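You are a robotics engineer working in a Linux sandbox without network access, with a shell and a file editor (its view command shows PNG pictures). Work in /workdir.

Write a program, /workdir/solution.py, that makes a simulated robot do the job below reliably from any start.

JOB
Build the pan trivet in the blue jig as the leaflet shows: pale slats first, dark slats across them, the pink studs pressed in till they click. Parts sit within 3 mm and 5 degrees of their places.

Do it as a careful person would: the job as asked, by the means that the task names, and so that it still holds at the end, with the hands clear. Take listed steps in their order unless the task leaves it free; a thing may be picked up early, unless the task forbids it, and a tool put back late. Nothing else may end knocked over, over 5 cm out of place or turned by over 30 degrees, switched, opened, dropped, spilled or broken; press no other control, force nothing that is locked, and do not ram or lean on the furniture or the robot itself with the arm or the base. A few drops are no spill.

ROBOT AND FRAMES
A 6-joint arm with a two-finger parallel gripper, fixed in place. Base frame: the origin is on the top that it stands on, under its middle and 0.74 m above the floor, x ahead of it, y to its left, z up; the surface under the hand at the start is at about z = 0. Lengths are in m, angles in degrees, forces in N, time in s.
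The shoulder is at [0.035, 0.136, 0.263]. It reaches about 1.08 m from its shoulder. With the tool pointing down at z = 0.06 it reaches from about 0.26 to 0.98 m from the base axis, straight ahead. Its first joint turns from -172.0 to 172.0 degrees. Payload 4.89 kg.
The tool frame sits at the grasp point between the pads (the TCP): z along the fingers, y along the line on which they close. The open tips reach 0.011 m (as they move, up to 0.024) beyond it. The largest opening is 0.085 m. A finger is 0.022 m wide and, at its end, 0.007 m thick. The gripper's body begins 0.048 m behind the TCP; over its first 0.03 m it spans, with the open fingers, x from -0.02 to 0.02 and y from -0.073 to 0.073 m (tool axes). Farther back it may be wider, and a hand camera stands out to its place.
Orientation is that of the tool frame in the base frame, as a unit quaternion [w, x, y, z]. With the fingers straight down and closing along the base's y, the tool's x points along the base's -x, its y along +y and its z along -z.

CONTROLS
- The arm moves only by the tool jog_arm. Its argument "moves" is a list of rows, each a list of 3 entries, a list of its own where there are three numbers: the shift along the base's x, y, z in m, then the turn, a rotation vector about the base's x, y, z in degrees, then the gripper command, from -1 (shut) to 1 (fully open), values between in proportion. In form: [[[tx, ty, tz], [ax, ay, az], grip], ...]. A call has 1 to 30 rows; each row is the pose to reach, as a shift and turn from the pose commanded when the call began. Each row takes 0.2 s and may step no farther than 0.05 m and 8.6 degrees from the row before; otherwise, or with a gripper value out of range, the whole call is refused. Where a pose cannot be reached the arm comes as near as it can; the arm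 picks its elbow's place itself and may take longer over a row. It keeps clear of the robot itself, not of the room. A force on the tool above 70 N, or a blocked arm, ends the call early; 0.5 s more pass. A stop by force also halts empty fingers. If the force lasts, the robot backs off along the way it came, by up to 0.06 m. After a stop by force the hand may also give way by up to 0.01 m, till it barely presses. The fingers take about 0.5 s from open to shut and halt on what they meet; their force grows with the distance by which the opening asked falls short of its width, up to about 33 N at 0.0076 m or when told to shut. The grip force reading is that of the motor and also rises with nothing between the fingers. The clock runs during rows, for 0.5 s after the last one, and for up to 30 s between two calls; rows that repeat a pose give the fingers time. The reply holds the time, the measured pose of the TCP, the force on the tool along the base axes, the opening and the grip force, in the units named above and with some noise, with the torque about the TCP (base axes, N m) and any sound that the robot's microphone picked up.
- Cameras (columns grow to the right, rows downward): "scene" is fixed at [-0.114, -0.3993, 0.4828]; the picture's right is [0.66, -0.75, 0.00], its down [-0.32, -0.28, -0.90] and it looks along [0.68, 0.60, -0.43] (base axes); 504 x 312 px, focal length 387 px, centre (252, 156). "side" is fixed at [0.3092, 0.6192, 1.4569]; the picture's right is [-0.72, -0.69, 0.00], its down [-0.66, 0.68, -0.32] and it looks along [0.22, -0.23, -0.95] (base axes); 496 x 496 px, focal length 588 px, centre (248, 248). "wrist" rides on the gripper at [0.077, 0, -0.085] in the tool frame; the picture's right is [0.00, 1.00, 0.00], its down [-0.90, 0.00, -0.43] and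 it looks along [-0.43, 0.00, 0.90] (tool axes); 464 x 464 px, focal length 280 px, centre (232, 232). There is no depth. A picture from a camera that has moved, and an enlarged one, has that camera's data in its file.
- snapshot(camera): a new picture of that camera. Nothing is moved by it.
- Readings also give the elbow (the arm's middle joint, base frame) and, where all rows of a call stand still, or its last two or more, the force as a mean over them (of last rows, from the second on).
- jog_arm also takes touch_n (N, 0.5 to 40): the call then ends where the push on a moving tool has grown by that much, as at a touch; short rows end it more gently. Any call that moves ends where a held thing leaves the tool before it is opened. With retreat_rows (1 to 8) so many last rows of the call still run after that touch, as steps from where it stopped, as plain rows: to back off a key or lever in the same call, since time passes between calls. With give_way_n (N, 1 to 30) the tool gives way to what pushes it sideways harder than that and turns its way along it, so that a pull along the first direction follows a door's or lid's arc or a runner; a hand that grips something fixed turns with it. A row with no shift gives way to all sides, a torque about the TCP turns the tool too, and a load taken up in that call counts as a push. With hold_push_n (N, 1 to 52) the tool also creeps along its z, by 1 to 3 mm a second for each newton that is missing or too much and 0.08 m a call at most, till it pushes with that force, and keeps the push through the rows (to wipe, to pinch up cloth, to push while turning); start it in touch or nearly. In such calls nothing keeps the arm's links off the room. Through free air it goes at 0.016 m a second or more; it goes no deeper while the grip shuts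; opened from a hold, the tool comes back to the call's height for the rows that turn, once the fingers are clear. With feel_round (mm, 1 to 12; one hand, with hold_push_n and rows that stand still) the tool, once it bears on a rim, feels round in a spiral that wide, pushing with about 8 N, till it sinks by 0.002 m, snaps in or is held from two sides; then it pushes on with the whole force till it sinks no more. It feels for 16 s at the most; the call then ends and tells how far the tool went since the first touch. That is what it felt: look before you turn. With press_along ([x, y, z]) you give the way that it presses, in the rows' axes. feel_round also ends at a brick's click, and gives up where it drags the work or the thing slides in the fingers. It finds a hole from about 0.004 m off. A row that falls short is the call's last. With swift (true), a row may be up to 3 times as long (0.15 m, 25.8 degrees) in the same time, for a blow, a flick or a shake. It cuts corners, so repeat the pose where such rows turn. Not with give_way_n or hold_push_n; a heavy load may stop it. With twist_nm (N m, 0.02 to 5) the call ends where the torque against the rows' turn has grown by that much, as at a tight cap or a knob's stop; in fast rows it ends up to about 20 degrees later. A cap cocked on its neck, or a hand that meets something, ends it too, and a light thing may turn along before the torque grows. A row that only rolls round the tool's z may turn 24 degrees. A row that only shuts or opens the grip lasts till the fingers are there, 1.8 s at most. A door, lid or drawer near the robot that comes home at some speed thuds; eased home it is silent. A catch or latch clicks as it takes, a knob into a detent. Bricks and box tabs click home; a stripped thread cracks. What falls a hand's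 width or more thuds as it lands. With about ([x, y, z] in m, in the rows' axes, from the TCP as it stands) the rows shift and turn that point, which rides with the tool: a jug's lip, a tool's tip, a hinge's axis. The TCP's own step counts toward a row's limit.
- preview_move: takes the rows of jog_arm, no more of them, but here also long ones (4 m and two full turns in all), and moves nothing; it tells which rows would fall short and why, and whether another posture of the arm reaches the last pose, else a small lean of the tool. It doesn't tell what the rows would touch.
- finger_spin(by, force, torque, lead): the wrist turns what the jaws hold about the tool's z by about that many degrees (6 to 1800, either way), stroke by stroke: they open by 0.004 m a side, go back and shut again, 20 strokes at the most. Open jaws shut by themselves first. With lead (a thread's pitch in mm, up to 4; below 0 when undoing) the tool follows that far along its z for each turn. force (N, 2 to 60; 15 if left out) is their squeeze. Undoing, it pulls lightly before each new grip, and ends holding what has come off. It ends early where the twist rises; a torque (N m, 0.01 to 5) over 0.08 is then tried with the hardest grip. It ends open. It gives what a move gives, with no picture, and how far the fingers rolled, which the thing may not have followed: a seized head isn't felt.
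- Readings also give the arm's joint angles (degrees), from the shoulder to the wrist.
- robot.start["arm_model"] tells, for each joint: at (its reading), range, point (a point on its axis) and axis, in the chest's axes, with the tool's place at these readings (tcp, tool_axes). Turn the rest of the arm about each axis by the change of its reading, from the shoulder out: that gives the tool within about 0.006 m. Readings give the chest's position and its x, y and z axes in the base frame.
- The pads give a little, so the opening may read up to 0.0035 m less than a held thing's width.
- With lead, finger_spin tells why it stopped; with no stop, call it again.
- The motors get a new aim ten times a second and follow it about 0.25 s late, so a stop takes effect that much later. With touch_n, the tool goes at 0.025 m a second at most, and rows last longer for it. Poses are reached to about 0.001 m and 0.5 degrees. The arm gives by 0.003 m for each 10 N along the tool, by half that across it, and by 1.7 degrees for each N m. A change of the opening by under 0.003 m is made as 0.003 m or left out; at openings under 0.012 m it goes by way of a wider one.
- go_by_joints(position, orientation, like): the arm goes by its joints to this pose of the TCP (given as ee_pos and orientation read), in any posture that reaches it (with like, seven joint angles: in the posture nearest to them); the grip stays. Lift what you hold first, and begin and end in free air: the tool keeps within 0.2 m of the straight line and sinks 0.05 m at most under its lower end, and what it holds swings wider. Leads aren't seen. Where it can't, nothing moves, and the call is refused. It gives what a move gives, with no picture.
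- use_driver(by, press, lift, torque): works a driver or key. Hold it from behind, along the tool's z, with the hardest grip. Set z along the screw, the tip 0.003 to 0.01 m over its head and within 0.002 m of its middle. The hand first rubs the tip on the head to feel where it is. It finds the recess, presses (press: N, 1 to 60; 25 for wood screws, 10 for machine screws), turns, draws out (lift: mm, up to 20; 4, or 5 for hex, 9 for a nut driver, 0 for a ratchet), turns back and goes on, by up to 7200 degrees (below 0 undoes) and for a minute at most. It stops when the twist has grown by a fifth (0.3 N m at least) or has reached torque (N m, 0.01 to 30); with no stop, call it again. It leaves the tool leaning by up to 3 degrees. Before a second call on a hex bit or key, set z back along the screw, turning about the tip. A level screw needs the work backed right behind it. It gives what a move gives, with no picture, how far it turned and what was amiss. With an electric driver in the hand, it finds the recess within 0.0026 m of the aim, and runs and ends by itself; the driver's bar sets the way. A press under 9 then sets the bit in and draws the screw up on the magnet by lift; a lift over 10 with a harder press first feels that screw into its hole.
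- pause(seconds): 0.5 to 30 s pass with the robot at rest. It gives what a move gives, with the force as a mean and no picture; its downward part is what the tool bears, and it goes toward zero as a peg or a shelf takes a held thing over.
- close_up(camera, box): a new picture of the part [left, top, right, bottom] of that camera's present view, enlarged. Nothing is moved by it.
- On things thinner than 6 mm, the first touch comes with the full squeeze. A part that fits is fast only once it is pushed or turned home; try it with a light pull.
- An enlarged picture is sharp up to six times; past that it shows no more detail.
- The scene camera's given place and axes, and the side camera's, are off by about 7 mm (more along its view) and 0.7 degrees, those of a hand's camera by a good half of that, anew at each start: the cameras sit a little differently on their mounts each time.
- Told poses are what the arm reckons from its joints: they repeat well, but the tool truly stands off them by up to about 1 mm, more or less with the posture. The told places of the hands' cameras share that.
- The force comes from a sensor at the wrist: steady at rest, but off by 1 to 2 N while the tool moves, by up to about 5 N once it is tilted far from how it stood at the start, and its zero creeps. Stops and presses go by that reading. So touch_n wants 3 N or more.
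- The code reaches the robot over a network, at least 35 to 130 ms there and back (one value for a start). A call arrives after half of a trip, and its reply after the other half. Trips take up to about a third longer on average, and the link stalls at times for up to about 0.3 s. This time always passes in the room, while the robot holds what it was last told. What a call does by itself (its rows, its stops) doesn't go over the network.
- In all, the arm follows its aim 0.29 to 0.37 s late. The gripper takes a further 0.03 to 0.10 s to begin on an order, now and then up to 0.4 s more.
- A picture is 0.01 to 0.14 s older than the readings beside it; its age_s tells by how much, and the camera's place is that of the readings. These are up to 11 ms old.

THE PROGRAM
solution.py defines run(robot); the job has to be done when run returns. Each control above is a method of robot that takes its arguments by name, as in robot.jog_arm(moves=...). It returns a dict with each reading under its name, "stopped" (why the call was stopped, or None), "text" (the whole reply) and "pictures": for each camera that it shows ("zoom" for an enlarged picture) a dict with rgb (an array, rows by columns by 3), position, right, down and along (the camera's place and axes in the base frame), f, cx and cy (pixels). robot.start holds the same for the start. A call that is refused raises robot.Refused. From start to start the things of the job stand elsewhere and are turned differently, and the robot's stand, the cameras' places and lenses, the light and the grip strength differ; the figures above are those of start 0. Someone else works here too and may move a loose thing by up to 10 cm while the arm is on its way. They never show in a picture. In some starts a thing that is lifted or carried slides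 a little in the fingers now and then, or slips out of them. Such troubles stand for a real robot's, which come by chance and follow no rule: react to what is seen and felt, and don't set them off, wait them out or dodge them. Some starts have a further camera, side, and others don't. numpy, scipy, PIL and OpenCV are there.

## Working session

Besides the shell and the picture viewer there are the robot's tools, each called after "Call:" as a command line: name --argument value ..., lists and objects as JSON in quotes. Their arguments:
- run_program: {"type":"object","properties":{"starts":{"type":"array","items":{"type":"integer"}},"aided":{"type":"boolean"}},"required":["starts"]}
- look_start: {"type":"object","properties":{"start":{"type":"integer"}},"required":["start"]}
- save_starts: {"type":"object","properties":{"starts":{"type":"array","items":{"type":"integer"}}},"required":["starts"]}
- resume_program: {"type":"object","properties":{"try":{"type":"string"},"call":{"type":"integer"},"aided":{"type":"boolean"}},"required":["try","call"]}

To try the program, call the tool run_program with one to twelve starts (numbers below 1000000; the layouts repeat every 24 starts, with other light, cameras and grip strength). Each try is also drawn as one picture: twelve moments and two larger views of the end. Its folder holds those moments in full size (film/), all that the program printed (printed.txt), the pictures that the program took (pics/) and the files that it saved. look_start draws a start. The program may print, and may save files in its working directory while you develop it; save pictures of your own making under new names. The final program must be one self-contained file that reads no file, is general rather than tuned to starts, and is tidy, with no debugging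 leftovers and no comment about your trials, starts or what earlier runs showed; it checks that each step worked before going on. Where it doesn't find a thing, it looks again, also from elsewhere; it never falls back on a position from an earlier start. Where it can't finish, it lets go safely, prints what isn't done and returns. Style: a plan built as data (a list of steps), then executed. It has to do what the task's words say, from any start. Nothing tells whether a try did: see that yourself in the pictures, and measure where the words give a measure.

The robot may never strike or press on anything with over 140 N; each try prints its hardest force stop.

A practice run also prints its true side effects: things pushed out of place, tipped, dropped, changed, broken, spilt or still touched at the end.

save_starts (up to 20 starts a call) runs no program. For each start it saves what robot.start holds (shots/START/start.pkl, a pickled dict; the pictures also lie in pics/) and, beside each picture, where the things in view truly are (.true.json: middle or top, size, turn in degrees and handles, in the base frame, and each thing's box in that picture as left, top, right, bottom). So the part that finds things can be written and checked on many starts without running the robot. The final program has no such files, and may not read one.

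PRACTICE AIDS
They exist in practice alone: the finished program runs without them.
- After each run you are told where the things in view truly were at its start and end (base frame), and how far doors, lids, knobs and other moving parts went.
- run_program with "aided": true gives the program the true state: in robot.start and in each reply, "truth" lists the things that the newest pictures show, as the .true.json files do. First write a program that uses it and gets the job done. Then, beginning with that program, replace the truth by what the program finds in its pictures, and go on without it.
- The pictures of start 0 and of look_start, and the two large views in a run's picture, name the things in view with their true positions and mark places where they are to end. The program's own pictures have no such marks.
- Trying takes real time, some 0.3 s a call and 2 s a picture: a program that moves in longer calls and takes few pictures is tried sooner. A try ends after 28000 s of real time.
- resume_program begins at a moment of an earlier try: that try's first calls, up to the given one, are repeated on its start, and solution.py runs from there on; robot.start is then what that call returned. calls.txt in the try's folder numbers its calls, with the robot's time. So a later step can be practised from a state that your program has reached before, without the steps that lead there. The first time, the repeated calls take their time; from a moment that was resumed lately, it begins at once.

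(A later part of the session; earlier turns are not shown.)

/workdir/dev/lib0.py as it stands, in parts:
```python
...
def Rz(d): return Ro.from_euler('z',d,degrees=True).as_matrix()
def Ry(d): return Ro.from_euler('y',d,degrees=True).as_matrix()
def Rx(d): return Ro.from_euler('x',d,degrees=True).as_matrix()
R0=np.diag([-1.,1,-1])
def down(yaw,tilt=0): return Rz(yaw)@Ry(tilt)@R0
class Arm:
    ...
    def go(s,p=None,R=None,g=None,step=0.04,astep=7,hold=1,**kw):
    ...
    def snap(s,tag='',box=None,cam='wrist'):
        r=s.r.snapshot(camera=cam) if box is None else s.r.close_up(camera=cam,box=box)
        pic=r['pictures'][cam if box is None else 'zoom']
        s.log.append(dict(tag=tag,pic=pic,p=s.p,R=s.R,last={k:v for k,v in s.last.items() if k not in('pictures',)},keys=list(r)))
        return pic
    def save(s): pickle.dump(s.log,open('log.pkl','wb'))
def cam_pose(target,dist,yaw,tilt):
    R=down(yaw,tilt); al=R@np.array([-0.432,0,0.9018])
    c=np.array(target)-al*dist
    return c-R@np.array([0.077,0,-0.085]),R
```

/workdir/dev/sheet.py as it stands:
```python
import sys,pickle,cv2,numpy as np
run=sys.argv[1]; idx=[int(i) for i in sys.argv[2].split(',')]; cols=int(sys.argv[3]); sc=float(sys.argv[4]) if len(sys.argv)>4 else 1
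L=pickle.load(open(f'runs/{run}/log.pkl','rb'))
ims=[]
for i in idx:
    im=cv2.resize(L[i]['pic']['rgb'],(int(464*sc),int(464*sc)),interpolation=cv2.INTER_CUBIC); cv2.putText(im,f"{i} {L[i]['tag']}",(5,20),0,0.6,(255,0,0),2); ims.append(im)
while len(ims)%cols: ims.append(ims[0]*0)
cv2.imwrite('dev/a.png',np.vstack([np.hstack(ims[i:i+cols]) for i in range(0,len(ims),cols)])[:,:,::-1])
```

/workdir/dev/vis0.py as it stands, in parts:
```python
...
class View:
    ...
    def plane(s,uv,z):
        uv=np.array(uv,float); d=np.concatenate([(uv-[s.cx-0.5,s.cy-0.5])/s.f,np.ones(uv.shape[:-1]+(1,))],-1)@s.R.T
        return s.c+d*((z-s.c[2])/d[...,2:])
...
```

```bash
cd /workdir; python3 dev/sheet.py 006_start4 0,1,2,3 4 1; mv dev/a.png dev/b.png; python3 dev/sheet.py 006_start14 0,1,2,3 4 1; python3 -c "
import cv2,numpy as np
cv2.imwrite('dev/a.png',(255*(np.vstack([cv2.imread('dev/b.png'),cv2.imread('dev/a.png')])/255.)**.7).astype(np.uint8))"; head -9 runs/006_start4/printed.txt | cut -c1-220
```

```text
[ 0.42   -0.1503  0.2498] [-29.1, 18.7, 0.0, 99.9, 72.5, 112.0, -19.6]
[ 0.3197 -0.1995  0.2001] [-47.4, 12.2, 0.0, 115.6, 86.3, 108.7, -20.3]
[ 0.2501 -0.3498  0.1998] [-74.2, 24.7, 0.0, 99.2, 74.6, 101.1, -9.5]
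[0.25, -0.12, 0.03] 0 0 would fall short: row 1 (row 1: the arm would meet the robot's body; short by 0.073 m and 6.0 degrees; another posture of the arm reaches the last pose)
[0.25, -0.12, 0.03] 0 30 every row is in reach
[0.25, -0.12, 0.03] -90 30 every row is in reach
[0.25, -0.12, 0.03] -90 0 would fall short: row 1 (row 1: the arm would meet the robot's body; short by 0.073 m and 12.0 degrees; another posture of the arm reaches the last pose)
[0.25, -0.12, 0.03] 90 0 would fall short: row 1 (row 1: the arm would meet the robot's body; short by 0.072 m and 24.0 degrees; another posture of the arm reaches the last pose)
[0.25, -0.12, 0.03] 90 -30 every row is in reach
```

View /workdir/dev/a.png

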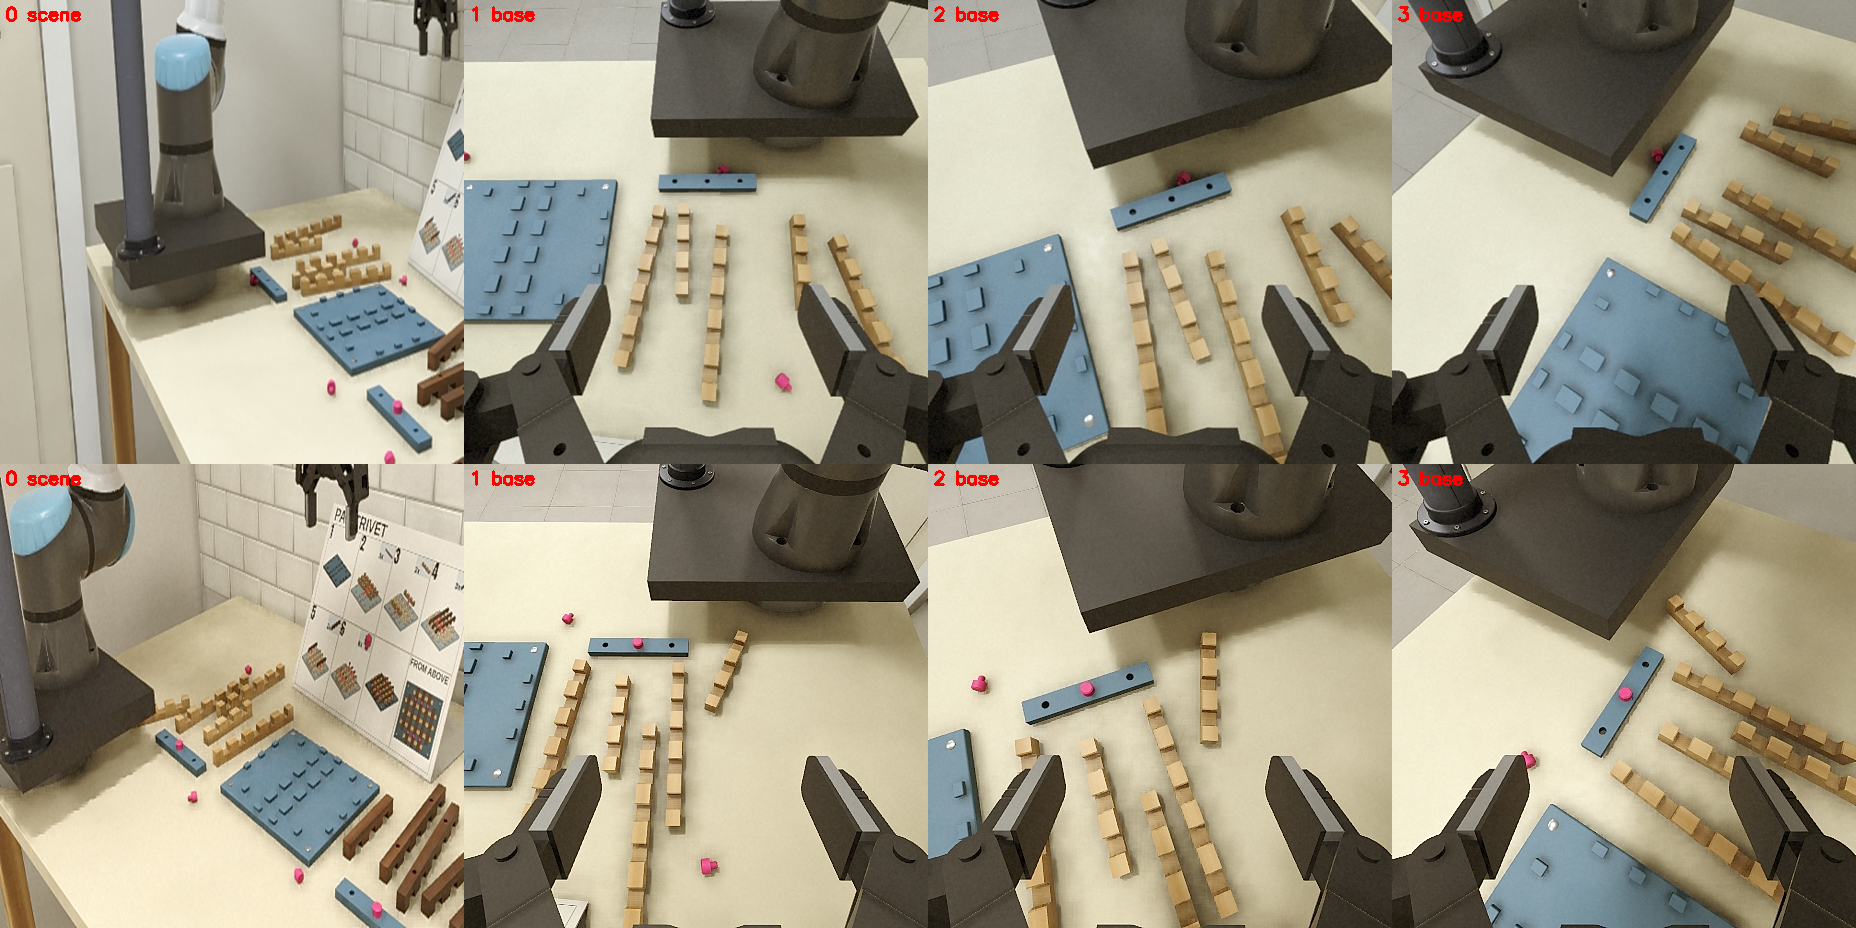

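```bash
cd /workdir; cat > dev/kin0.py <<'E'
import numpy as np
Z=np.array([0,0,1.])
def ik(p,R):
    zt=R[:,2]; W=p-0.2421*zt-[0.06,0,0.263]; r=np.hypot(W[0],W[1])
    if r<0.14: return None
    q1=np.arctan2(W[1],W[0])-np.arcsin(0.134/r)
    u=np.array([np.cos(q1),np.sin(q1),0]); n=np.array([-u[1],u[0],0])
    q6=np.arccos(zt@n); m=(zt-np.cos(q6)*n)/np.sin(q6); w=np.cross(m,n)
    V=W-0.1*w; a,b=V@u,V[2]; c=(a*a+b*b-.425**2-.392**2)/(2*.425*.392)
    if abs(c)>1: return None
    q4=np.arccos(c); q2=np.arctan2(a,b)-np.arctan2(.392*np.sin(q4),.425+.392*c)
    q5=q2+q4+np.pi/2-np.arctan2(w@u,w[2]); 
    q7=np.arctan2(-R[:,0]@np.cross(zt,w),-R[:,0]@w)
    S=np.array([0.06,0,0.263])
    return np.degrees([q1,q2,0,q4,q5,q6,q7]),dict(elbow=S+.425*(np.sin(q2)*u+np.cos(q2)*Z),w1=S+a*u+b*Z,wc=S+W,n=n,u=u)
E
python3 - <<'E'
import sys,pickle; sys.path.insert(0,'/workdir/dev')
from kin0 import *; from vis0 import *
np.set_printoptions(precision=1,suppress=True,linewidth=150)
for l in pickle.load(open('/workdir/runs/004_start22/log.pkl','rb'))[:14:2]:
    print(ik(l['p'],l['R'])[0],l['last']['joint angles'])
np.set_printoptions(precision=3)
for run,obs in (('006_start4',dict(topFL=[(1,188,119),(2,160,150),(3,220,150)],botFL=[(1,189,137),(2,167,168),(3,222,176)],topFR=[(1,454,116),(2,463,35)],topBL=[(3,24,56)])),):
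    L=pickle.load(open(f'/workdir/runs/{run}/log.pkl','rb'))
    for k,o in obs.items():
        A=np.zeros((3,3));b=np.zeros(3)
        for i,u,v in o:
            V=View(L[i]['pic']); d=V.plane([u,v],0)-V.c; d/=np.linalg.norm(d); M=np.eye(3)-np.outer(d,d); A+=M; b+=M@V.c
        print(k, np.linalg.solve(A,b) if len(o)>1 else '', V.plane([u,v],0.1))
E
cat > solution.py <<'E'
import sys; sys.path.insert(0,'/workdir/dev')
from lib0 import *
from kin0 import *
def run(robot):
    a=Arm(robot); rng=np.random.default_rng(0); out=[]
    a.go([0.5,-0.1,0.25],down(0),g=-0.3,hold=3)
    while len(out)<700:
        az=rng.uniform(-110,70); r=rng.uniform(0.1,0.36); e=Rz(az)@[1,0,0]
        p=e*r+[0.06,0,rng.choice([0.03,0.03,0.08,0.15])]
        if p[0]<0.15 and -0.23<p[1]<0.15: continue
        ld=az+rng.normal(0,50); lean=rng.uniform(0,65); yaw=az+rng.uniform(-150,120)
        R=Rz(ld)@Ry(lean)@Rz(-ld)@down(yaw)
        s=ik(p,R)
        if s is None or abs(s[0][6])>165: continue
        w1=Ro.from_matrix(down(yaw)@a.R.T).as_rotvec(degrees=True); w=Ro.from_matrix(R@a.R.T).as_rotvec(degrees=True)
        rows=[[list(e*0.5+[0.06,0,0.2]-a.p),list(w1),-0.3],[list(p+e*0.2+[0,0,0.05]-a.p),list(w),-0.3],[list(p-a.p),list(w),-0.3]]
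        try: t=robot.preview_move(moves=rows)['text']
        except robot.Refused as ex: t='refused '+str(ex)
        out.append((p,R,t))
    pickle.dump(out,open('prev.pkl','wb'))
E
```

```text
[-35.2  19.9   0.  112.3 132.4  90.1 -80.3] [-35.2, 19.9, 0.0, 112.3, 132.4, 90.1, -80.3]
[-30.8  18.1   0.  114.8 132.9  89.9  13.9] [-30.8, 18.1, 0.0, 114.9, 133.0, 89.9, 13.9]
[-29.4   5.5   0.  114.6 120.2  89.9  15.7] [-29.4, 5.5, 0.0, 114.6, 120.2, 90.0, 15.8]
[ -9.1  17.8   0.  136.5 166.   99.4  38.7] [-9.1, 17.8, 0.0, 136.5, 166.0, 99.4, 38.7]
[-24.   30.8   0.  109.  116.2  79.6  22.9] [-24.0, 30.8, 0.0, 109.0, 116.2, 79.6, 22.9]
[ -5.3  38.8   0.   90.4 112.1 109.2 -47.6] [-5.3, 38.8, 0.0, 90.4, 112.1, 109.2, -47.6]
[-34.4  56.2   0.   59.5 110.7 115.1 -77.9] [-34.4, 56.3, 0.0, 59.4, 110.6, 115.1, -77.9]
topFL [ 0.153 -0.207  0.095] [ 0.154 -0.21   0.1  ]
botFL [ 0.154 -0.21   0.062] [ 0.172 -0.235  0.1  ]
topFR [0.113 0.17  0.072] [0.128 0.137 0.1  ]
topBL  [-0.118 -0.206  0.1  ]
```

Call:
run_program --starts '[4]'

```text
start 4: the program ran to its end; ended at 67 s after 701 calls; force stops 0; side effects: none; picture: runs/007_start4/film.png
truly, at the start (base frame, m): long pale slat middle [0.337, -0.226, 0.011], turned -9.0 degrees; short pale slat middle [0.295, -0.175, 0.011], turned 0.0 degrees; long pale slat middle [0.369, -0.132, 0.011], turned -6.0 degrees; long pale slat middle [0.384, 0.057, 0.011], turned -169.0 degrees; short pale slat middle [0.313, -0.017, 0.011], turned -4.0 degrees; short dark slat middle [0.372, -0.553, 0.011], turned 22.0 degrees; long dark slat middle [0.344, -0.636, 0.011], turned 5.0 degrees; long dark slat middle [0.356, -0.684, 0.011], turned 5.0 degrees; short dark slat middle [0.311, -0.746, 0.011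], turned 16.0 degrees; long dark slat middle [0.245, -0.809, 0.011], turned 7.0 degrees; silicone stud middle [0.458, -0.056, 0.008], turned 43.0 degrees; silicone stud middle [0.446, -0.288, 0.008], turned 137.0 degrees; silicone stud middle [0.128, -0.543, 0.008], turned -119.0 degrees; silicone stud middle [0.185, -0.66, 0.013], turned -90.0 degrees; silicone stud middle [0.123, -0.731, 0.008], turned 73.0 degrees; leaflet middle [0.592, -0.421, 0.133], turned -95.0 degrees
truly, at the end (base frame, m): long pale slat middle [0.337, -0.226, 0.011], turned -9.0 degrees; short pale slat middle [0.295, -0.175, 0.011], turned 0.0 degrees; long pale slat middle [0.369, -0.132, 0.011], turned -6.0 degrees; long pale slat middle [0.384, 0.057, 0.011], turned -169.0 degrees; short pale slat middle [0.313, -0.017, 0.011], turned -4.0 degrees; short dark slat middle [0.372, -0.553, 0.011], turned 22.0 degrees; long dark slat middle [0.344, -0.636, 0.011], turned 5.0 degrees; long dark slat middle [0.356, -0.684, 0.011], turned 5.0 degrees; short dark slat middle [0.311, -0.746, 0.011], turned 16.0 degrees; long dark slat middle [0.245, -0.809, 0.011], turned 7.0 degrees; silicone stud middle [0.458, -0.056, 0.008], turned 43.0 degrees; silicone stud middle [0.446, -0.288, 0.008], turned 137.0 degrees; silicone stud middle [0.128, -0.543, 0.008], turned -119.0 degrees; silicone stud middle [0.185, -0.66, 0.013], turned -90.0 degrees; silicone stud middle [0.123, -0.731, 0.008], turned 73.0 degrees; leaflet middle [0.592, -0.421, 0.133], turned -95.0 degrees
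```

```bash
cd /workdir; cat > dev/prevan.py <<'E'
import sys,pickle,re,collections; sys.path.insert(0,'/workdir/dev')
from kin0 import *
np.set_printoptions(precision=3,suppress=True,linewidth=150)
D=pickle.load(open('runs/007_start4/prev.pkl','rb'))
print(collections.Counter(re.sub(r'[-\d.]+','#',t.split(';')[0]) for p,R,t in D).most_common(12))
def boxd(P,lo,hi): return np.linalg.norm(np.maximum(0,np.maximum(lo-P,P-hi)),axis=-1)
rows=[]
for p,R,t in D:
    q,k=ik(p,R); ok='every' in t or 'row 3' not in t
    zs=np.linspace(0.02,-0.242,15); ax=p+zs[:,None]*R[:,2]
    col=np.where(ax[:,2]<0.35,np.hypot(ax[:,0]-.06,ax[:,1]),9)
    slab=boxd(ax,[-.12,-.21,.06],[.155,.14,.1])
    cam=p+R@[0.08,0,-0.1]
    # distance tool axis to upper arm
    S=np.array([.06,0,.263])+k['n']*.138; ua=S+np.linspace(0,1,10)[:,None]*(k['elbow']+k['n']*.138-S)
    rows.append((ok,q[3],q[4],q[5],col[0],col[5:].min(),slab[0],slab[5:].min(),boxd(cam,[-.12,-.21,.06],[.155,.14,.1]),np.hypot(k['wc'][0]-.06,k['wc'][1]),np.hypot(k['w1'][0]-.06,k['w1'][1]),np.linalg.norm(ax[:,None]-ua,axis=2).min()))
A=np.array(rows,float); names='q4 q5 q6 coltip colbody slabtip slabbody slabcam rwc rw1 upper'.split()
for i,n in enumerate(names): print(n,np.percentile(A[A[:,0]==1,i+1],[0,2,10,50,100]),np.percentile(A[A[:,0]==0,i+1],[0,50,90,98,100]))
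from PIL import Image,ImageDraw
im=Image.new('RGB',(1500,500),'white'); d=ImageDraw.Draw(im)
for j,(a,b) in enumerate(((1,7),(9,6),(10,11))):
    x,y=A[:,a],A[:,b]; d.text((j*500+5,5),f'x {names[a-1]} {x.min():.2f}..{x.max():.2f}  y {names[b-1]} {y.min():.2f}..{y.max():.2f}',fill='black')
    for xi,yi,o in zip((x-x.min())/np.ptp(x),(y-y.min())/np.ptp(y),A[:,0]):
        u,v=j*500+10+xi*480,490-yi*470; d.ellipse([u-2,v-2,u+2,v+2],fill='green' if o else 'red')
im.save('dev/a.png')
E
python3 dev/prevan.py
```

```text
[('every row is in reach', 476), ("would fall short: row # (row #: the arm would meet the robot's body", 164), ('would fall short: row #, #, # (row #: joint # at its end (# is at the shoulder)', 33), ("would fall short: row #, #, # (row #: the arm would meet the robot's body", 18), ("would fall short: row #, # (row #: the arm would meet the robot's body", 8), ('would fall short: row # (row #: joint # at its end (# is at the shoulder)', 1)]
q4 [102.59  110.478 121.681 141.159 179.389] [118.321 162.334 172.946 176.097 179.282]
q5 [ 72.163  82.212  94.879 123.251 238.009] [ 64.072 144.118 194.345 265.605 314.621]
q6 [ 60.338  69.836  81.888  98.505 148.82 ] [ 43.982  95.276 118.202 133.712 141.648]
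coltip [0.086 0.126 0.164 0.271 0.362] [0.09  0.183 0.269 0.324 0.338]
colbody [0.165 0.178 0.217 0.304 0.422] [0.122 0.195 0.276 0.342 0.373]
slabtip [0.013 0.035 0.05  0.116 0.253] [0.    0.057 0.118 0.145 0.169]
slabbody [0.003 0.063 0.09  0.159 0.312] [0.    0.075 0.138 0.165 0.199]
slabcam [0.    0.045 0.092 0.173 0.347] [0.    0.094 0.167 0.185 0.23 ]
rwc [0.187 0.256 0.292 0.37  0.571] [0.146 0.244 0.334 0.428 0.486]
rw1 [0.031 0.122 0.168 0.261 0.511] [0.    0.105 0.226 0.333 0.412]
upper [0.061 0.181 0.223 0.304 0.437] [0.018 0.18  0.268 0.32  0.331]
```

View /workdir/dev/a.png

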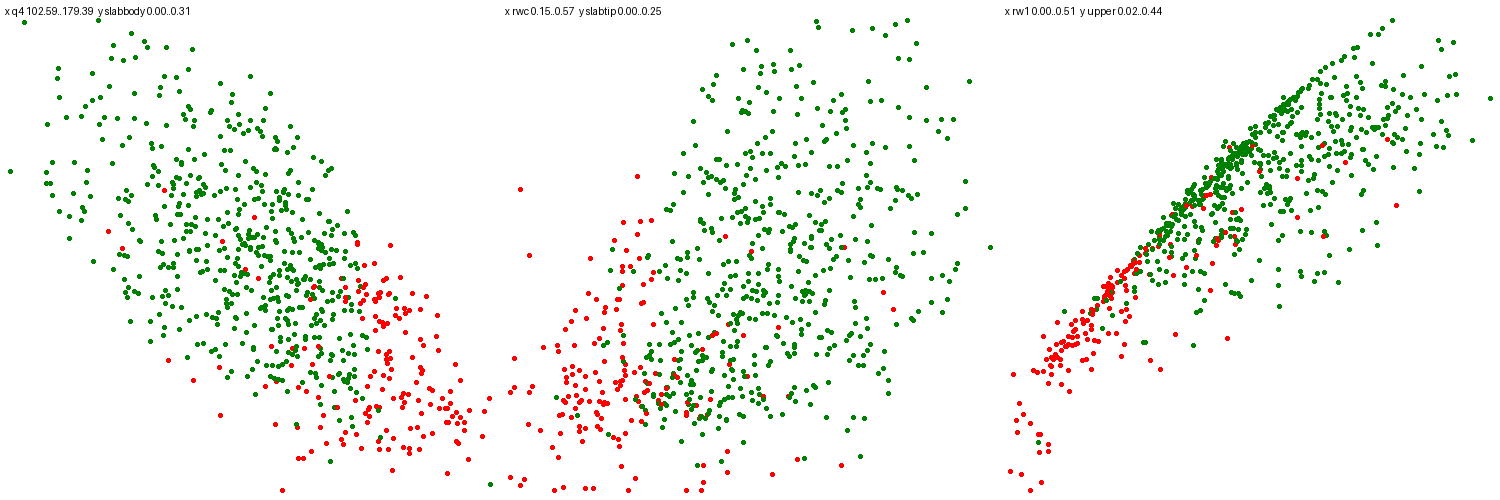

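```bash
cd /workdir; cat >> dev/prevan.py <<'E'
print()
for (p,R,t),a in zip(D,A):
    if not a[0] and a[1]<157:
        q,k=ik(p,R); cam=p+R@[0.08,0,-0.1]
        fa=k['elbow']+np.linspace(0,1,20)[:,None]*(k['w1']-k['elbow'])
        print(q[3:].round(),a[6:9],np.linalg.norm(fa-cam,axis=1).min().round(3),p,re.sub(r"would fall short: |the arm would meet the robot's ","",t)[:48])
ok=A[(A[:,0]==1)&(A[:,1]<157)]
print(np.sort(ok[:,6])[:10],np.sort(ok[:,7])[:10],np.sort(ok[:,8])[:10],np.sort(ok[:,2])[:10],np.sort(ok[:,2])[-10:])
E
python3 dev/prevan.py | tail -n +14
```

```text
[156. 102.  96. -75.] [0.039 0.125 0.159] 0.16 [ 0.181 -0.092  0.15 ] row 3 (row 3: body; short by 0.018 m and 0.0 deg
[145. 112. 103.  82.] [0.009 0.072 0.104] 0.253 [0.176 0.116 0.08 ] row 3 (row 3: body; short by 0.013 m and 0.0 deg
[148. 156. 107. -76.] [0.083 0.094 0.083] 0.14 [ 0.038 -0.283  0.03 ] row 3 (row 3: body; short by 0.013 m and 0.0 deg
[ 150.  155.   93. -108.] [0.089 0.094 0.097] 0.193 [ 0.075 -0.288  0.03 ] row 3 (row 3: body; short by 0.055 m and 0.0 deg
[ 140.  113.   90. -133.] [0.061 0.146 0.177] 0.223 [ 0.115 -0.27   0.15 ] row 3 (row 3: body; short by 0.017 m and 0.0 deg
[142. 109.  80.   5.] [0.068 0.14  0.178] 0.218 [ 0.064 -0.274  0.15 ] row 3 (row 3: body; short by 0.202 m and 1.0 deg
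[121.  97.  86. -85.] [0.097 0.16  0.14 ] 0.187 [ 0.073 -0.32   0.08 ] row 3 (row 3: body; short by 0.085 m and 0.0 deg
[ 156.  141.   87. -135.] [0.062 0.03  0.036] 0.229 [ 0.193 -0.157  0.03 ] row 3 (row 3: body; short by 0.022 m and 0.0 deg
[ 151.   91.   84. -136.] [0.054 0.134 0.125] 0.235 [0.205 0.091 0.15 ] row 3 (row 3: body; short by 0.021 m and 0.0 deg
[156. 127.  87.  24.] [0.066 0.034 0.087] 0.226 [ 0.205 -0.027  0.03 ] row 3 (row 3: body; short by 0.021 m and 0.0 deg
[149. 113. 106.  54.] [0.    0.068 0.08 ] 0.227 [0.168 0.081 0.08 ] row 3 (row 3: body; short by 0.019 m and 0.0 deg
[136. 100. 113.  84.] [0.008 0.082 0.146] 0.24 [ 0.179 -0.11   0.08 ] row 3 (row 3: body; short by 0.006 m and 0.0 deg
[156. 120.  97.  68.] [0.061 0.14  0.181] 0.253 [0.134 0.197 0.15 ] row 3 (row 3: body; short by 0.054 m and 0.0 deg
[145.  89. 103. -47.] [0.04  0.095 0.155] 0.14 [ 0.159 -0.058  0.15 ] row 3 (row 3: body; short by 0.005 m and 0.0 deg
[127. 106.  84.   4.] [0.131 0.199 0.209] 0.209 [ 0.064 -0.344  0.15 ] row 3 (row 3: body; short by 0.171 m and 0.0 deg
[151. 178. 100.   7.] [0.137 0.127 0.059] 0.187 [ 0.047 -0.337  0.03 ] row 3 (row 3: body; short by 0.034 m and 0.0 deg
[136. 114.  87.  49.] [0.05  0.049 0.092] 0.25 [ 0.178 -0.203  0.03 ] row 3 (row 3: body; short by 0.025 m and 0.0 deg
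[153. 145. 118. -91.] [0.045 0.05  0.083] 0.134 [0.158 0.142 0.03 ] row 3 (row 3: body; short by 0.012 m and 0.0 deg
[ 146.  118.   95. -118.] [0.041 0.    0.005] 0.199 [ 0.155 -0.107  0.03 ] row 3 (row 3: body; short by 0.05 m and 0.0 degr
[ 142.  133.   93. -136.] [0.128 0.181 0.23 ] 0.221 [ 0.086 -0.337  0.15 ] row 3 (row 3: body; short by 0.009 m and 0.0 deg
[151.  94.  93. -14.] [0.053 0.135 0.182] 0.178 [0.204 0.019 0.15 ] row 3 (row 3: body; short by 0.022 m and 0.0 deg
[118.  79.  74. -63.] [0.106 0.172 0.154] 0.199 [ 0.091 -0.319  0.15 ] row 3 (row 3: body; short by 0.169 m and 0.0 deg
[151. 144.  68.  -1.] [0.083 0.084 0.054] 0.23 [ 0.162 -0.28   0.03 ] row 3 (row 3: body; short by 0.081 m and 0.0 deg
[145. 115. 124. 114.] [0.021 0.044 0.087] 0.236 [0.177 0.106 0.08 ] row 3 (row 3: body; short by 0.005 m and 0.0 deg
[155. 151. 118.  51.] [0.    0.055 0.094] 0.202 [ 0.152 -0.209  0.08 ] row 3 (row 3: body; short by 0.032 m and 0.0 deg
[152. 129. 101. -80.] [0.047 0.062 0.02 ] 0.154 [ 0.182 -0.058  0.03 ] row 3 (row 3: body; short by 0.004 m and 0.0 deg
[150. 109.  79. -36.] [0.042 0.021 0.084] 0.19 [ 0.186 -0.147  0.08 ] row 3 (row 3: body; short by 0.072 m and 0.0 deg
[156. 136.  93.  85.] [0.055 0.038 0.12 ] 0.269 [ 0.186 -0.101  0.03 ] row 3 (row 3: body; short by 0.014 m and 0.0 deg
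[ 150.  140.   69. -125.] [0.084 0.065 0.079] 0.247 [ 0.208 -0.25   0.03 ] row 3 (row 3: body; short by 0.021 m and 0.0 deg
[149. 116. 119.  43.] [0.004 0.042 0.068] 0.193 [0.166 0.077 0.08 ] row 3 (row 3: body; short by 0.004 m and 0.0 deg
[156. 106.  89. -10.] [0.047 0.135 0.166] 0.188 [0.196 0.128 0.15 ] row 3 (row 3: body; short by 0.023 m and 0.0 deg
[149. 120. 100. -78.] [0.04  0.021 0.001] 0.155 [ 0.159 -0.057  0.03 ] row 3 (row 3: body; short by 0.07 m and 0.0 degr
[ 143.  137.  113. -116.] [0.05  0.069 0.111] 0.171 [ 0.044 -0.24   0.03 ] row 3 (row 3: body; short by 0.005 m and 0.0 deg
[137. 115.  96.  47.] [0.087 0.165 0.185] 0.235 [ 0.044 -0.299  0.15 ] row 3 (row 3: body; short by 0.05 m and 0.0 degr
[153. 123.  95.  32.] [0.041 0.031 0.081] 0.221 [ 0.173 -0.003  0.03 ] row 3 (row 3: body; short by 0.031 m and 0.0 deg
[156.  97.  95.  32.] [0.034 0.128 0.165] 0.22 [0.176 0.082 0.15 ] row 3 (row 3: body; short by 0.031 m and 0.0 deg
[148. 113. 124. -26.] [0.013 0.083 0.122] 0.105 [ 0.183 -0.014  0.08 ] row 3 (row 3: body; short by 0.004 m and 0.0 deg
[128. 101. 110. -31.] [0.013 0.086 0.123] 0.133 [ 0.112 -0.238  0.08 ] row 3 (row 3: body; short by 0.013 m and 0.0 deg
[151. 139.  89.  35.] [0.049 0.026 0.073] 0.232 [ 0.163 -0.202  0.03 ] row 3 (row 3: body; short by 0.045 m and 0.0 deg
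[152. 125.  89.  66.] [0.061 0.041 0.116] 0.261 [ 0.198 -0.075  0.03 ] row 3 (row 3: body; short by 0.013 m and 0.0 deg
[ 132.   95.   79. -164.] [0.017 0.073 0.098] 0.267 [ 0.107 -0.238  0.08 ] row 3 (row 3: body; short by 0.173 m and 0.0 deg
[154. 165. 100. -25.] [0.076 0.075 0.043] 0.156 [ 0.039 -0.271  0.03 ] row 3 (row 3: body; short by 0.086 m and 0.0 deg
[152.  93.  62. -49.] [0.113 0.096 0.128] 0.218 [ 0.246 -0.175  0.15 ] row 3 (row 3: body; short by 0.062 m and 0.0 deg
[0.013 0.016 0.017 0.018 0.025 0.026 0.03  0.032 0.033 0.034] [0.019 0.044 0.046 0.055 0.057 0.064 0.065 0.065 0.069 0.071] [0.    0.036 0.038 0.038 0.038 0.039 0.041 0.043 0.045 0.051] [72.163 77.709 77.774 78.369 78.492 78.807 78.888 79.934 80.41  80.45 ] [174.322 174.917 174.973 176.723 181.523 181.947 183.911 184.003 191.959 195.131]
```

```bash
cd /workdir
cat > solution.py <<'E'
import sys; sys.path.insert(0,'/workdir/dev')
from lib0 import *
def run(robot):
    a=Arm(robot)
    J=np.array([0.591,-0.187,0.0]); RJ=Rz(-45)
    def w(x,y,z): return J+RJ@np.array([x,y,z])/1000
    def view(t,d,yaw,tilt,tag,box=None):
        p,R=cam_pose(t,d,yaw,tilt)
        a.go(p,R,hold=2); a.go(p,R,hold=0)
        print(np.round((a.p-p)*1000,2),np.round(Ro.from_matrix(R@a.R.T).as_rotvec(degrees=True),2))
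        a.snap(tag,box)
    for t,d,yaw,tilt in (((0,30,12),.24,45,10),((120,60,12),.36,45,0),((-120,60,12),.36,45,25),((40,0,12),.22,-45,25),((60,90,12),.36,-45,-10),((60,-90,12),.36,-45,15),((0,-30,12),.24,-135,0),((100,-60,12),.33,-135,10),((-30,0,12),.24,135,0),((0,0,12),.17,90,0),((0,0,12),.17,0,0),((0,0,12),.17,-90,0)):
        view(w(*t),d,yaw,tilt,'cal')
    Z=[150,150,314,314]
    view(w(0,0,15),0.16,-45,25.5,'mid',Z)
    view(w(100,70,15),0.16,-45,25.5,'corner',Z)
    view(w(-100,-70,15),0.16,-45,25.5,'corner',Z)
    P=w(-60,-220,0)
    for name,R,g in (('flat',down(-30),-1),('p20',down(-30,-20),-.5),('p45',down(-30,45),-.5),('p60',down(-30,60),-.5),('r30',Rz(-30)@Rx(30)@R0,-1),('r45',Rz(-30)@Rx(45)@R0,-1),('r55',Rz(-30)@Rx(55)@R0,-1),('w40',down(-30),-0.06)):
        a.go(P+[0,0,0.08],None,g=g); a.go(P+[0,0,0.08],R,hold=3)
        a.go(P+[0,0,0.034],R)
        r=a.go(P+[0,0,0.005],R,step=0.0015,touch_n=3)
        r=robot.pause(seconds=0.5); a.last=r; print(name,r['ee_pos'],r['force'],r['gripper_width'],np.round(a.R[2],3))
    a.go(P+[0,0,0.08])
    a.save()
E
```

```text
(no output)
```

Call:
run_program --starts '[22]'

```text
start 22: the program ran to its end; ended at 132 s after 86 calls; force stops 0; side effects: none; picture: runs/008_start22/film.png
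truly, at the start (base frame, m): long pale slat middle [0.538, -0.003, 0.011], turned 41.0 degrees; short pale slat middle [0.439, -0.041, 0.011], turned 45.0 degrees; long pale slat middle [0.447, 0.06, 0.011], turned 43.0 degrees; long pale slat middle [0.395, 0.073, 0.011], turned 46.0 degrees; short pale slat middle [0.374, 0.17, 0.011], turned -130.0 degrees; short dark slat middle [0.702, -0.302, 0.011], turned 36.0 degrees; long dark slat middle [0.782, -0.315, 0.011], turned 47.0 degrees; long dark slat middle [0.832, -0.336, 0.011], turned 38.0 degrees; short dark slat middle [0.827, -0.41, 0.011], turned 45.0 degrees; long dark slat middle [0.917, -0.378, 0.011], turned 43.0 degrees; silicone stud middle [0.164, 0.099, 0.008], turned 91.0 degrees; silicone stud middle [0.505, 0.035, 0.008], turned 15.0 degrees; silicone stud middle [0.53, -0.349, 0.008], turned 177.0 degrees; silicone stud middle [0.637, -0.024, 0.008], turned 174.0 degrees; silicone stud middle [0.704, -0.442, 0.013], turned -45.0 degrees; silicone stud middle [0.92, -0.457, 0.008], turned -40.0 degrees
truly, at the end (base frame, m): long pale slat middle [0.538, -0.003, 0.011], turned 41.0 degrees; short pale slat middle [0.439, -0.041, 0.011], turned 45.0 degrees; long pale slat middle [0.447, 0.06, 0.011], turned 43.0 degrees; long pale slat middle [0.395, 0.073, 0.011], turned 46.0 degrees; short pale slat middle [0.374, 0.17, 0.011], turned -130.0 degrees; short dark slat middle [0.702, -0.302, 0.011], turned 36.0 degrees; long dark slat middle [0.782, -0.315, 0.011], turned 47.0 degrees; long dark slat middle [0.832, -0.336, 0.011], turned 38.0 degrees; short dark slat middle [0.827, -0.41, 0.011], turned 45.0 degrees; long dark slat middle [0.917, -0.378, 0.011], turned 43.0 degrees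; silicone stud middle [0.164, 0.099, 0.008], turned 91.0 degrees; silicone stud middle [0.505, 0.035, 0.008], turned 15.0 degrees; silicone stud middle [0.53, -0.349, 0.008], turned 177.0 degrees; silicone stud middle [0.637, -0.024, 0.008], turned 174.0 degrees; silicone stud middle [0.704, -0.442, 0.013], turned -45.0 degrees; silicone stud middle [0.92, -0.457, 0.008], turned -40.0 degrees
[ 0.43 -0.07  0.73] [-0.04 -0.09 -0.35]
[ 0.44  0.15 -0.45] [ 0.26 -0.02 -0.03]
[ 0.03  0.23 -0.48] [ 0.21 -0.43  0.06]
[-0.31 -0.19  0.1 ] [0.26 0.01 0.11]
[ 0.54 -0.02  0.13] [ 0.03  0.17 -0.02]
[ 0.38 -0.31 -0.3 ] [ 0.02 -0.17 -0.21]
[ 0.05  1.05 -0.13] [-0.13  0.32 -0.03]
[ 0.37  0.59 -0.65] [ 0.21 -0.11  0.06]
[  5.25 -17.35  13.37] [ -0.46   2.18 -14.84]
[  1.7  -19.46  75.59] [  0.51   2.37 -59.25]
[ -2.76 -17.5   75.39] [   2.48    2.32 -149.34]
[-0.1  -0.04  0.09] [ 0.16  0.   -0.16]
[ 0.22  0.58 -0.22] [-0.15  0.05  0.12]
[-0.19 -0.21 -0.12] [ 0.04 -0.03 -0.03]
[ 0.23 -0.34  0.58] [ 0.04 -0.03 -0.03]
stopped stopped in row 9: the force on the tool changed by as much as was asked; the commanded pose now lies on the row's line, as far along as the tool got
flat [0.3929, -0.3003, 0.0237] [-0.2, -0.2, 0.4] 0.0 [-0.003  0.005 -1.   ]
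stopped stopped in row 8: the force on the tool changed by as much as was asked; the commanded pose now lies on the row's line, as far along as the tool got
p20 [0.3926, -0.3002, 0.0265] [-0.2, 0.3, 0.8] 0.0207 [-0.341 -0.002 -0.94 ]
stopped stopped in row 9: the force on the tool changed by as much as was asked; the commanded pose now lies on the row's line, as far along as the tool got
p45 [0.3927, -0.2999, 0.0244] [-0.3, -0.1, -0.4] 0.0207 [ 0.709 -0.006 -0.705]
stopped stopped in row 11: the force on the tool changed by as much as was asked; the commanded pose now lies on the row's line, as far along as the tool got
p60 [0.3929, -0.3006, 0.0211] [0.0, 0.4, -0.8] 0.0207 [ 0.868 -0.005 -0.497]
stopped stopped in row 10: the force on the tool changed by as much as was asked; the commanded pose now lies on the row's line, as far along as the tool got
r30 [0.3929, -0.3001, 0.0228] [-0.1, 1.0, -0.4] 0.0 [-0.003  0.503 -0.864]
stopped stopped in row 12: the force on the tool changed by as much as was asked; the commanded pose now lies on the row's line, as far along as the tool got
r45 [0.393, -0.3001, 0.0202] [0.7, 1.2, -0.4] 0.0 [ 0.004  0.707 -0.707]
stopped stopped in row 13: the force on the tool changed by as much as was asked; the commanded pose now lies on the row's line, as far along as the tool got
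r55 [0.3927, -0.3, 0.0188] [0.5, 2.2, -1.1] 0.0 [-0.003  0.82  -0.572]
stopped stopped in row 10: the force on the tool changed by as much as was asked; the commanded pose now lies on the row's line, as far along as the tool got
w40 [0.3933, -0.2999, 0.0225] [-0.2, 0.5, 0.3] 0.0401 [ 0.001  0.002 -1.   ]
```

```bash
cd /workdir; grep -v '^stopped' runs/008_start22/printed.txt; cat > dev/gaps.py <<'E'
import json,numpy as np
def things(s):
    T={}
    for cam in ('side','scene','wrist'):
        for t in json.load(open(f'/workdir/shots/{s}/pics/000_{cam}.true.json'))['things']: T[(t['name'],tuple(t['centre']))]=t
    return list(T.values())
if __name__=='__main__':
  for s in range(24):
    S=[t for t in things(s) if 'slat' in t['name']]; o=[]
    for a in S:
        ya=np.radians(a['yaw']); e=np.array([np.cos(ya),np.sin(ya)]); g=[]
        for sx in (-.06,-.02,.02,.06):
            P=np.array(a['centre'][:2])+np.linspace(sx-.011,sx+.011,5)[:,None]*e; m=1
            for b in S:
                if b is a: continue
                yb=np.radians(b['yaw']); q=(P-b['centre'][:2])@np.array([[np.cos(yb),-np.sin(yb)],[np.sin(yb),np.cos(yb)]])
                m=min(m,np.linalg.norm(np.maximum(abs(q)-[b['size'][0]/2,.008],0),axis=1).min()-.008)
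            g.append(int(m*1000))
        if max(g[1:3])<22: o.append((a['name'][0]+a['name'].split()[1][0],g))
    print(s,o, 'rmax %.3f'%max(np.hypot(t['centre'][0]-.06,t['centre'][1]) for t in S),'rmin %.3f'%min(np.hypot(t['centre'][0]-.06,t['centre'][1]) for t in S))
E
python3 dev/gaps.py
```

```text
[ 0.43 -0.07  0.73] [-0.04 -0.09 -0.35]
[ 0.44  0.15 -0.45] [ 0.26 -0.02 -0.03]
[ 0.03  0.23 -0.48] [ 0.21 -0.43  0.06]
[-0.31 -0.19  0.1 ] [0.26 0.01 0.11]
[ 0.54 -0.02  0.13] [ 0.03  0.17 -0.02]
[ 0.38 -0.31 -0.3 ] [ 0.02 -0.17 -0.21]
[ 0.05  1.05 -0.13] [-0.13  0.32 -0.03]
[ 0.37  0.59 -0.65] [ 0.21 -0.11  0.06]
[  5.25 -17.35  13.37] [ -0.46   2.18 -14.84]
[  1.7  -19.46  75.59] [  0.51   2.37 -59.25]
[ -2.76 -17.5   75.39] [   2.48    2.32 -149.34]
[-0.1  -0.04  0.09] [ 0.16  0.   -0.16]
[ 0.22  0.58 -0.22] [-0.15  0.05  0.12]
[-0.19 -0.21 -0.12] [ 0.04 -0.03 -0.03]
[ 0.23 -0.34  0.58] [ 0.04 -0.03 -0.03]
flat [0.3929, -0.3003, 0.0237] [-0.2, -0.2, 0.4] 0.0 [-0.003  0.005 -1.   ]
p20 [0.3926, -0.3002, 0.0265] [-0.2, 0.3, 0.8] 0.0207 [-0.341 -0.002 -0.94 ]
p45 [0.3927, -0.2999, 0.0244] [-0.3, -0.1, -0.4] 0.0207 [ 0.709 -0.006 -0.705]
p60 [0.3929, -0.3006, 0.0211] [0.0, 0.4, -0.8] 0.0207 [ 0.868 -0.005 -0.497]
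r30 [0.3929, -0.3001, 0.0228] [-0.1, 1.0, -0.4] 0.0 [-0.003  0.503 -0.864]
r45 [0.393, -0.3001, 0.0202] [0.7, 1.2, -0.4] 0.0 [ 0.004  0.707 -0.707]
r55 [0.3927, -0.3, 0.0188] [0.5, 2.2, -1.1] 0.0 [-0.003  0.82  -0.572]
w40 [0.3933, -0.2999, 0.0225] [-0.2, 0.5, 0.3] 0.0401 [ 0.001  0.002 -1.   ]
0 [] rmax 0.988 rmin 0.309
1 [('sp', [20, 20, 20, 20]), ('lp', [16, 18, 19, 21]), ('lp', [17, 18, 20, 21])] rmax 0.903 rmin 0.300
2 [('ld', [17, 18, 18, 19]), ('ld', [17, 17, 18, 19])] rmax 0.984 rmin 0.260
3 [('sd', [20, 21, 21, 22])] rmax 1.014 rmin 0.263
4 [] rmax 0.830 rmin 0.254
5 [] rmax 0.951 rmin 0.326
6 [('lp', [17, 17, 19, 44]), ('sp', [21, 18, 17, 16])] rmax 0.959 rmin 0.266
7 [('lp', [47, 18, 16, 17]), ('sp', [16, 17, 18, 20])] rmax 0.913 rmin 0.164
8 [] rmax 0.934 rmin 0.330
9 [] rmax 0.919 rmin 0.296
10 [('ld', [17, 18, 18, 19]), ('ld', [17, 18, 18, 19])] rmax 0.906 rmin 0.314
11 [] rmax 0.950 rmin 0.307
12 [] rmax 0.926 rmin 0.263
13 [] rmax 0.946 rmin 0.174
14 [('lp', [18, 19, 20, 38]), ('lp', [28, 18, 18, 19])] rmax 0.921 rmin 0.199
15 [('ld', [23, 20, 21, 23])] rmax 0.845 rmin 0.266
16 [] rmax 0.971 rmin 0.280
17 [('sd', [20, 16, 21, 26])] rmax 0.961 rmin 0.273
18 [('ld', [18, 18, 17, 16]), ('ld', [18, 17, 16, 16])] rmax 0.950 rmin 0.285
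19 [('ld', [17, 18, 20, 21]), ('ld', [16, 17, 19, 20])] rmax 0.998 rmin 0.395
20 [] rmax 0.951 rmin 0.274
21 [] rmax 0.984 rmin 0.365
22 [('sp', [42, 19, 20, 23])] rmax 0.937 rmin 0.343
23 [] rmax 0.974 rmin 0.167
```

```bash
cd /workdir
cat > solution.py <<'E'
import sys; sys.path.insert(0,'/workdir/dev')
from lib0 import *
def run(robot):
    a=Arm(robot)
    def err(tag,p,R): print(tag,np.round((a.p-p)*1000,1),np.round(Ro.from_matrix(a.R@R.T).as_rotvec(degrees=True),2))
    for p,R in (([0.6,-0.2,0.12],down(45)),([0.55,-0.25,0.1],down(-45)),([0.62,-0.15,0.1],down(-45,-30))):
        p=np.array(p); a.go(p,R,hold=0); err('go',p,R)
        for i in range(3): a.last=robot.pause(seconds=0.5); err(' pause',p,R)
        for i in range(4): a.go(p,R,hold=0); err(' corr',p,R)
        a.last=robot.pause(seconds=1); err(' pause',p,R)
        for i in range(6): a.last=robot.jog_arm(moves=[[[0.0003*(1 if i<3 else -1),0,0],[0,0,0],1]]); err(' step',p,R)
        for i in range(2): a.last=robot.jog_arm(moves=[[[0,0,0],[0,0,0],1]]); err(' zero',p,R)
        for i in range(4): a.last=robot.jog_arm(moves=[[[0,0,-0.005*(1 if i<2 else -1)],[0,0,0],1]]); err(' z',p,R)
E
```

```text
(no output)
```

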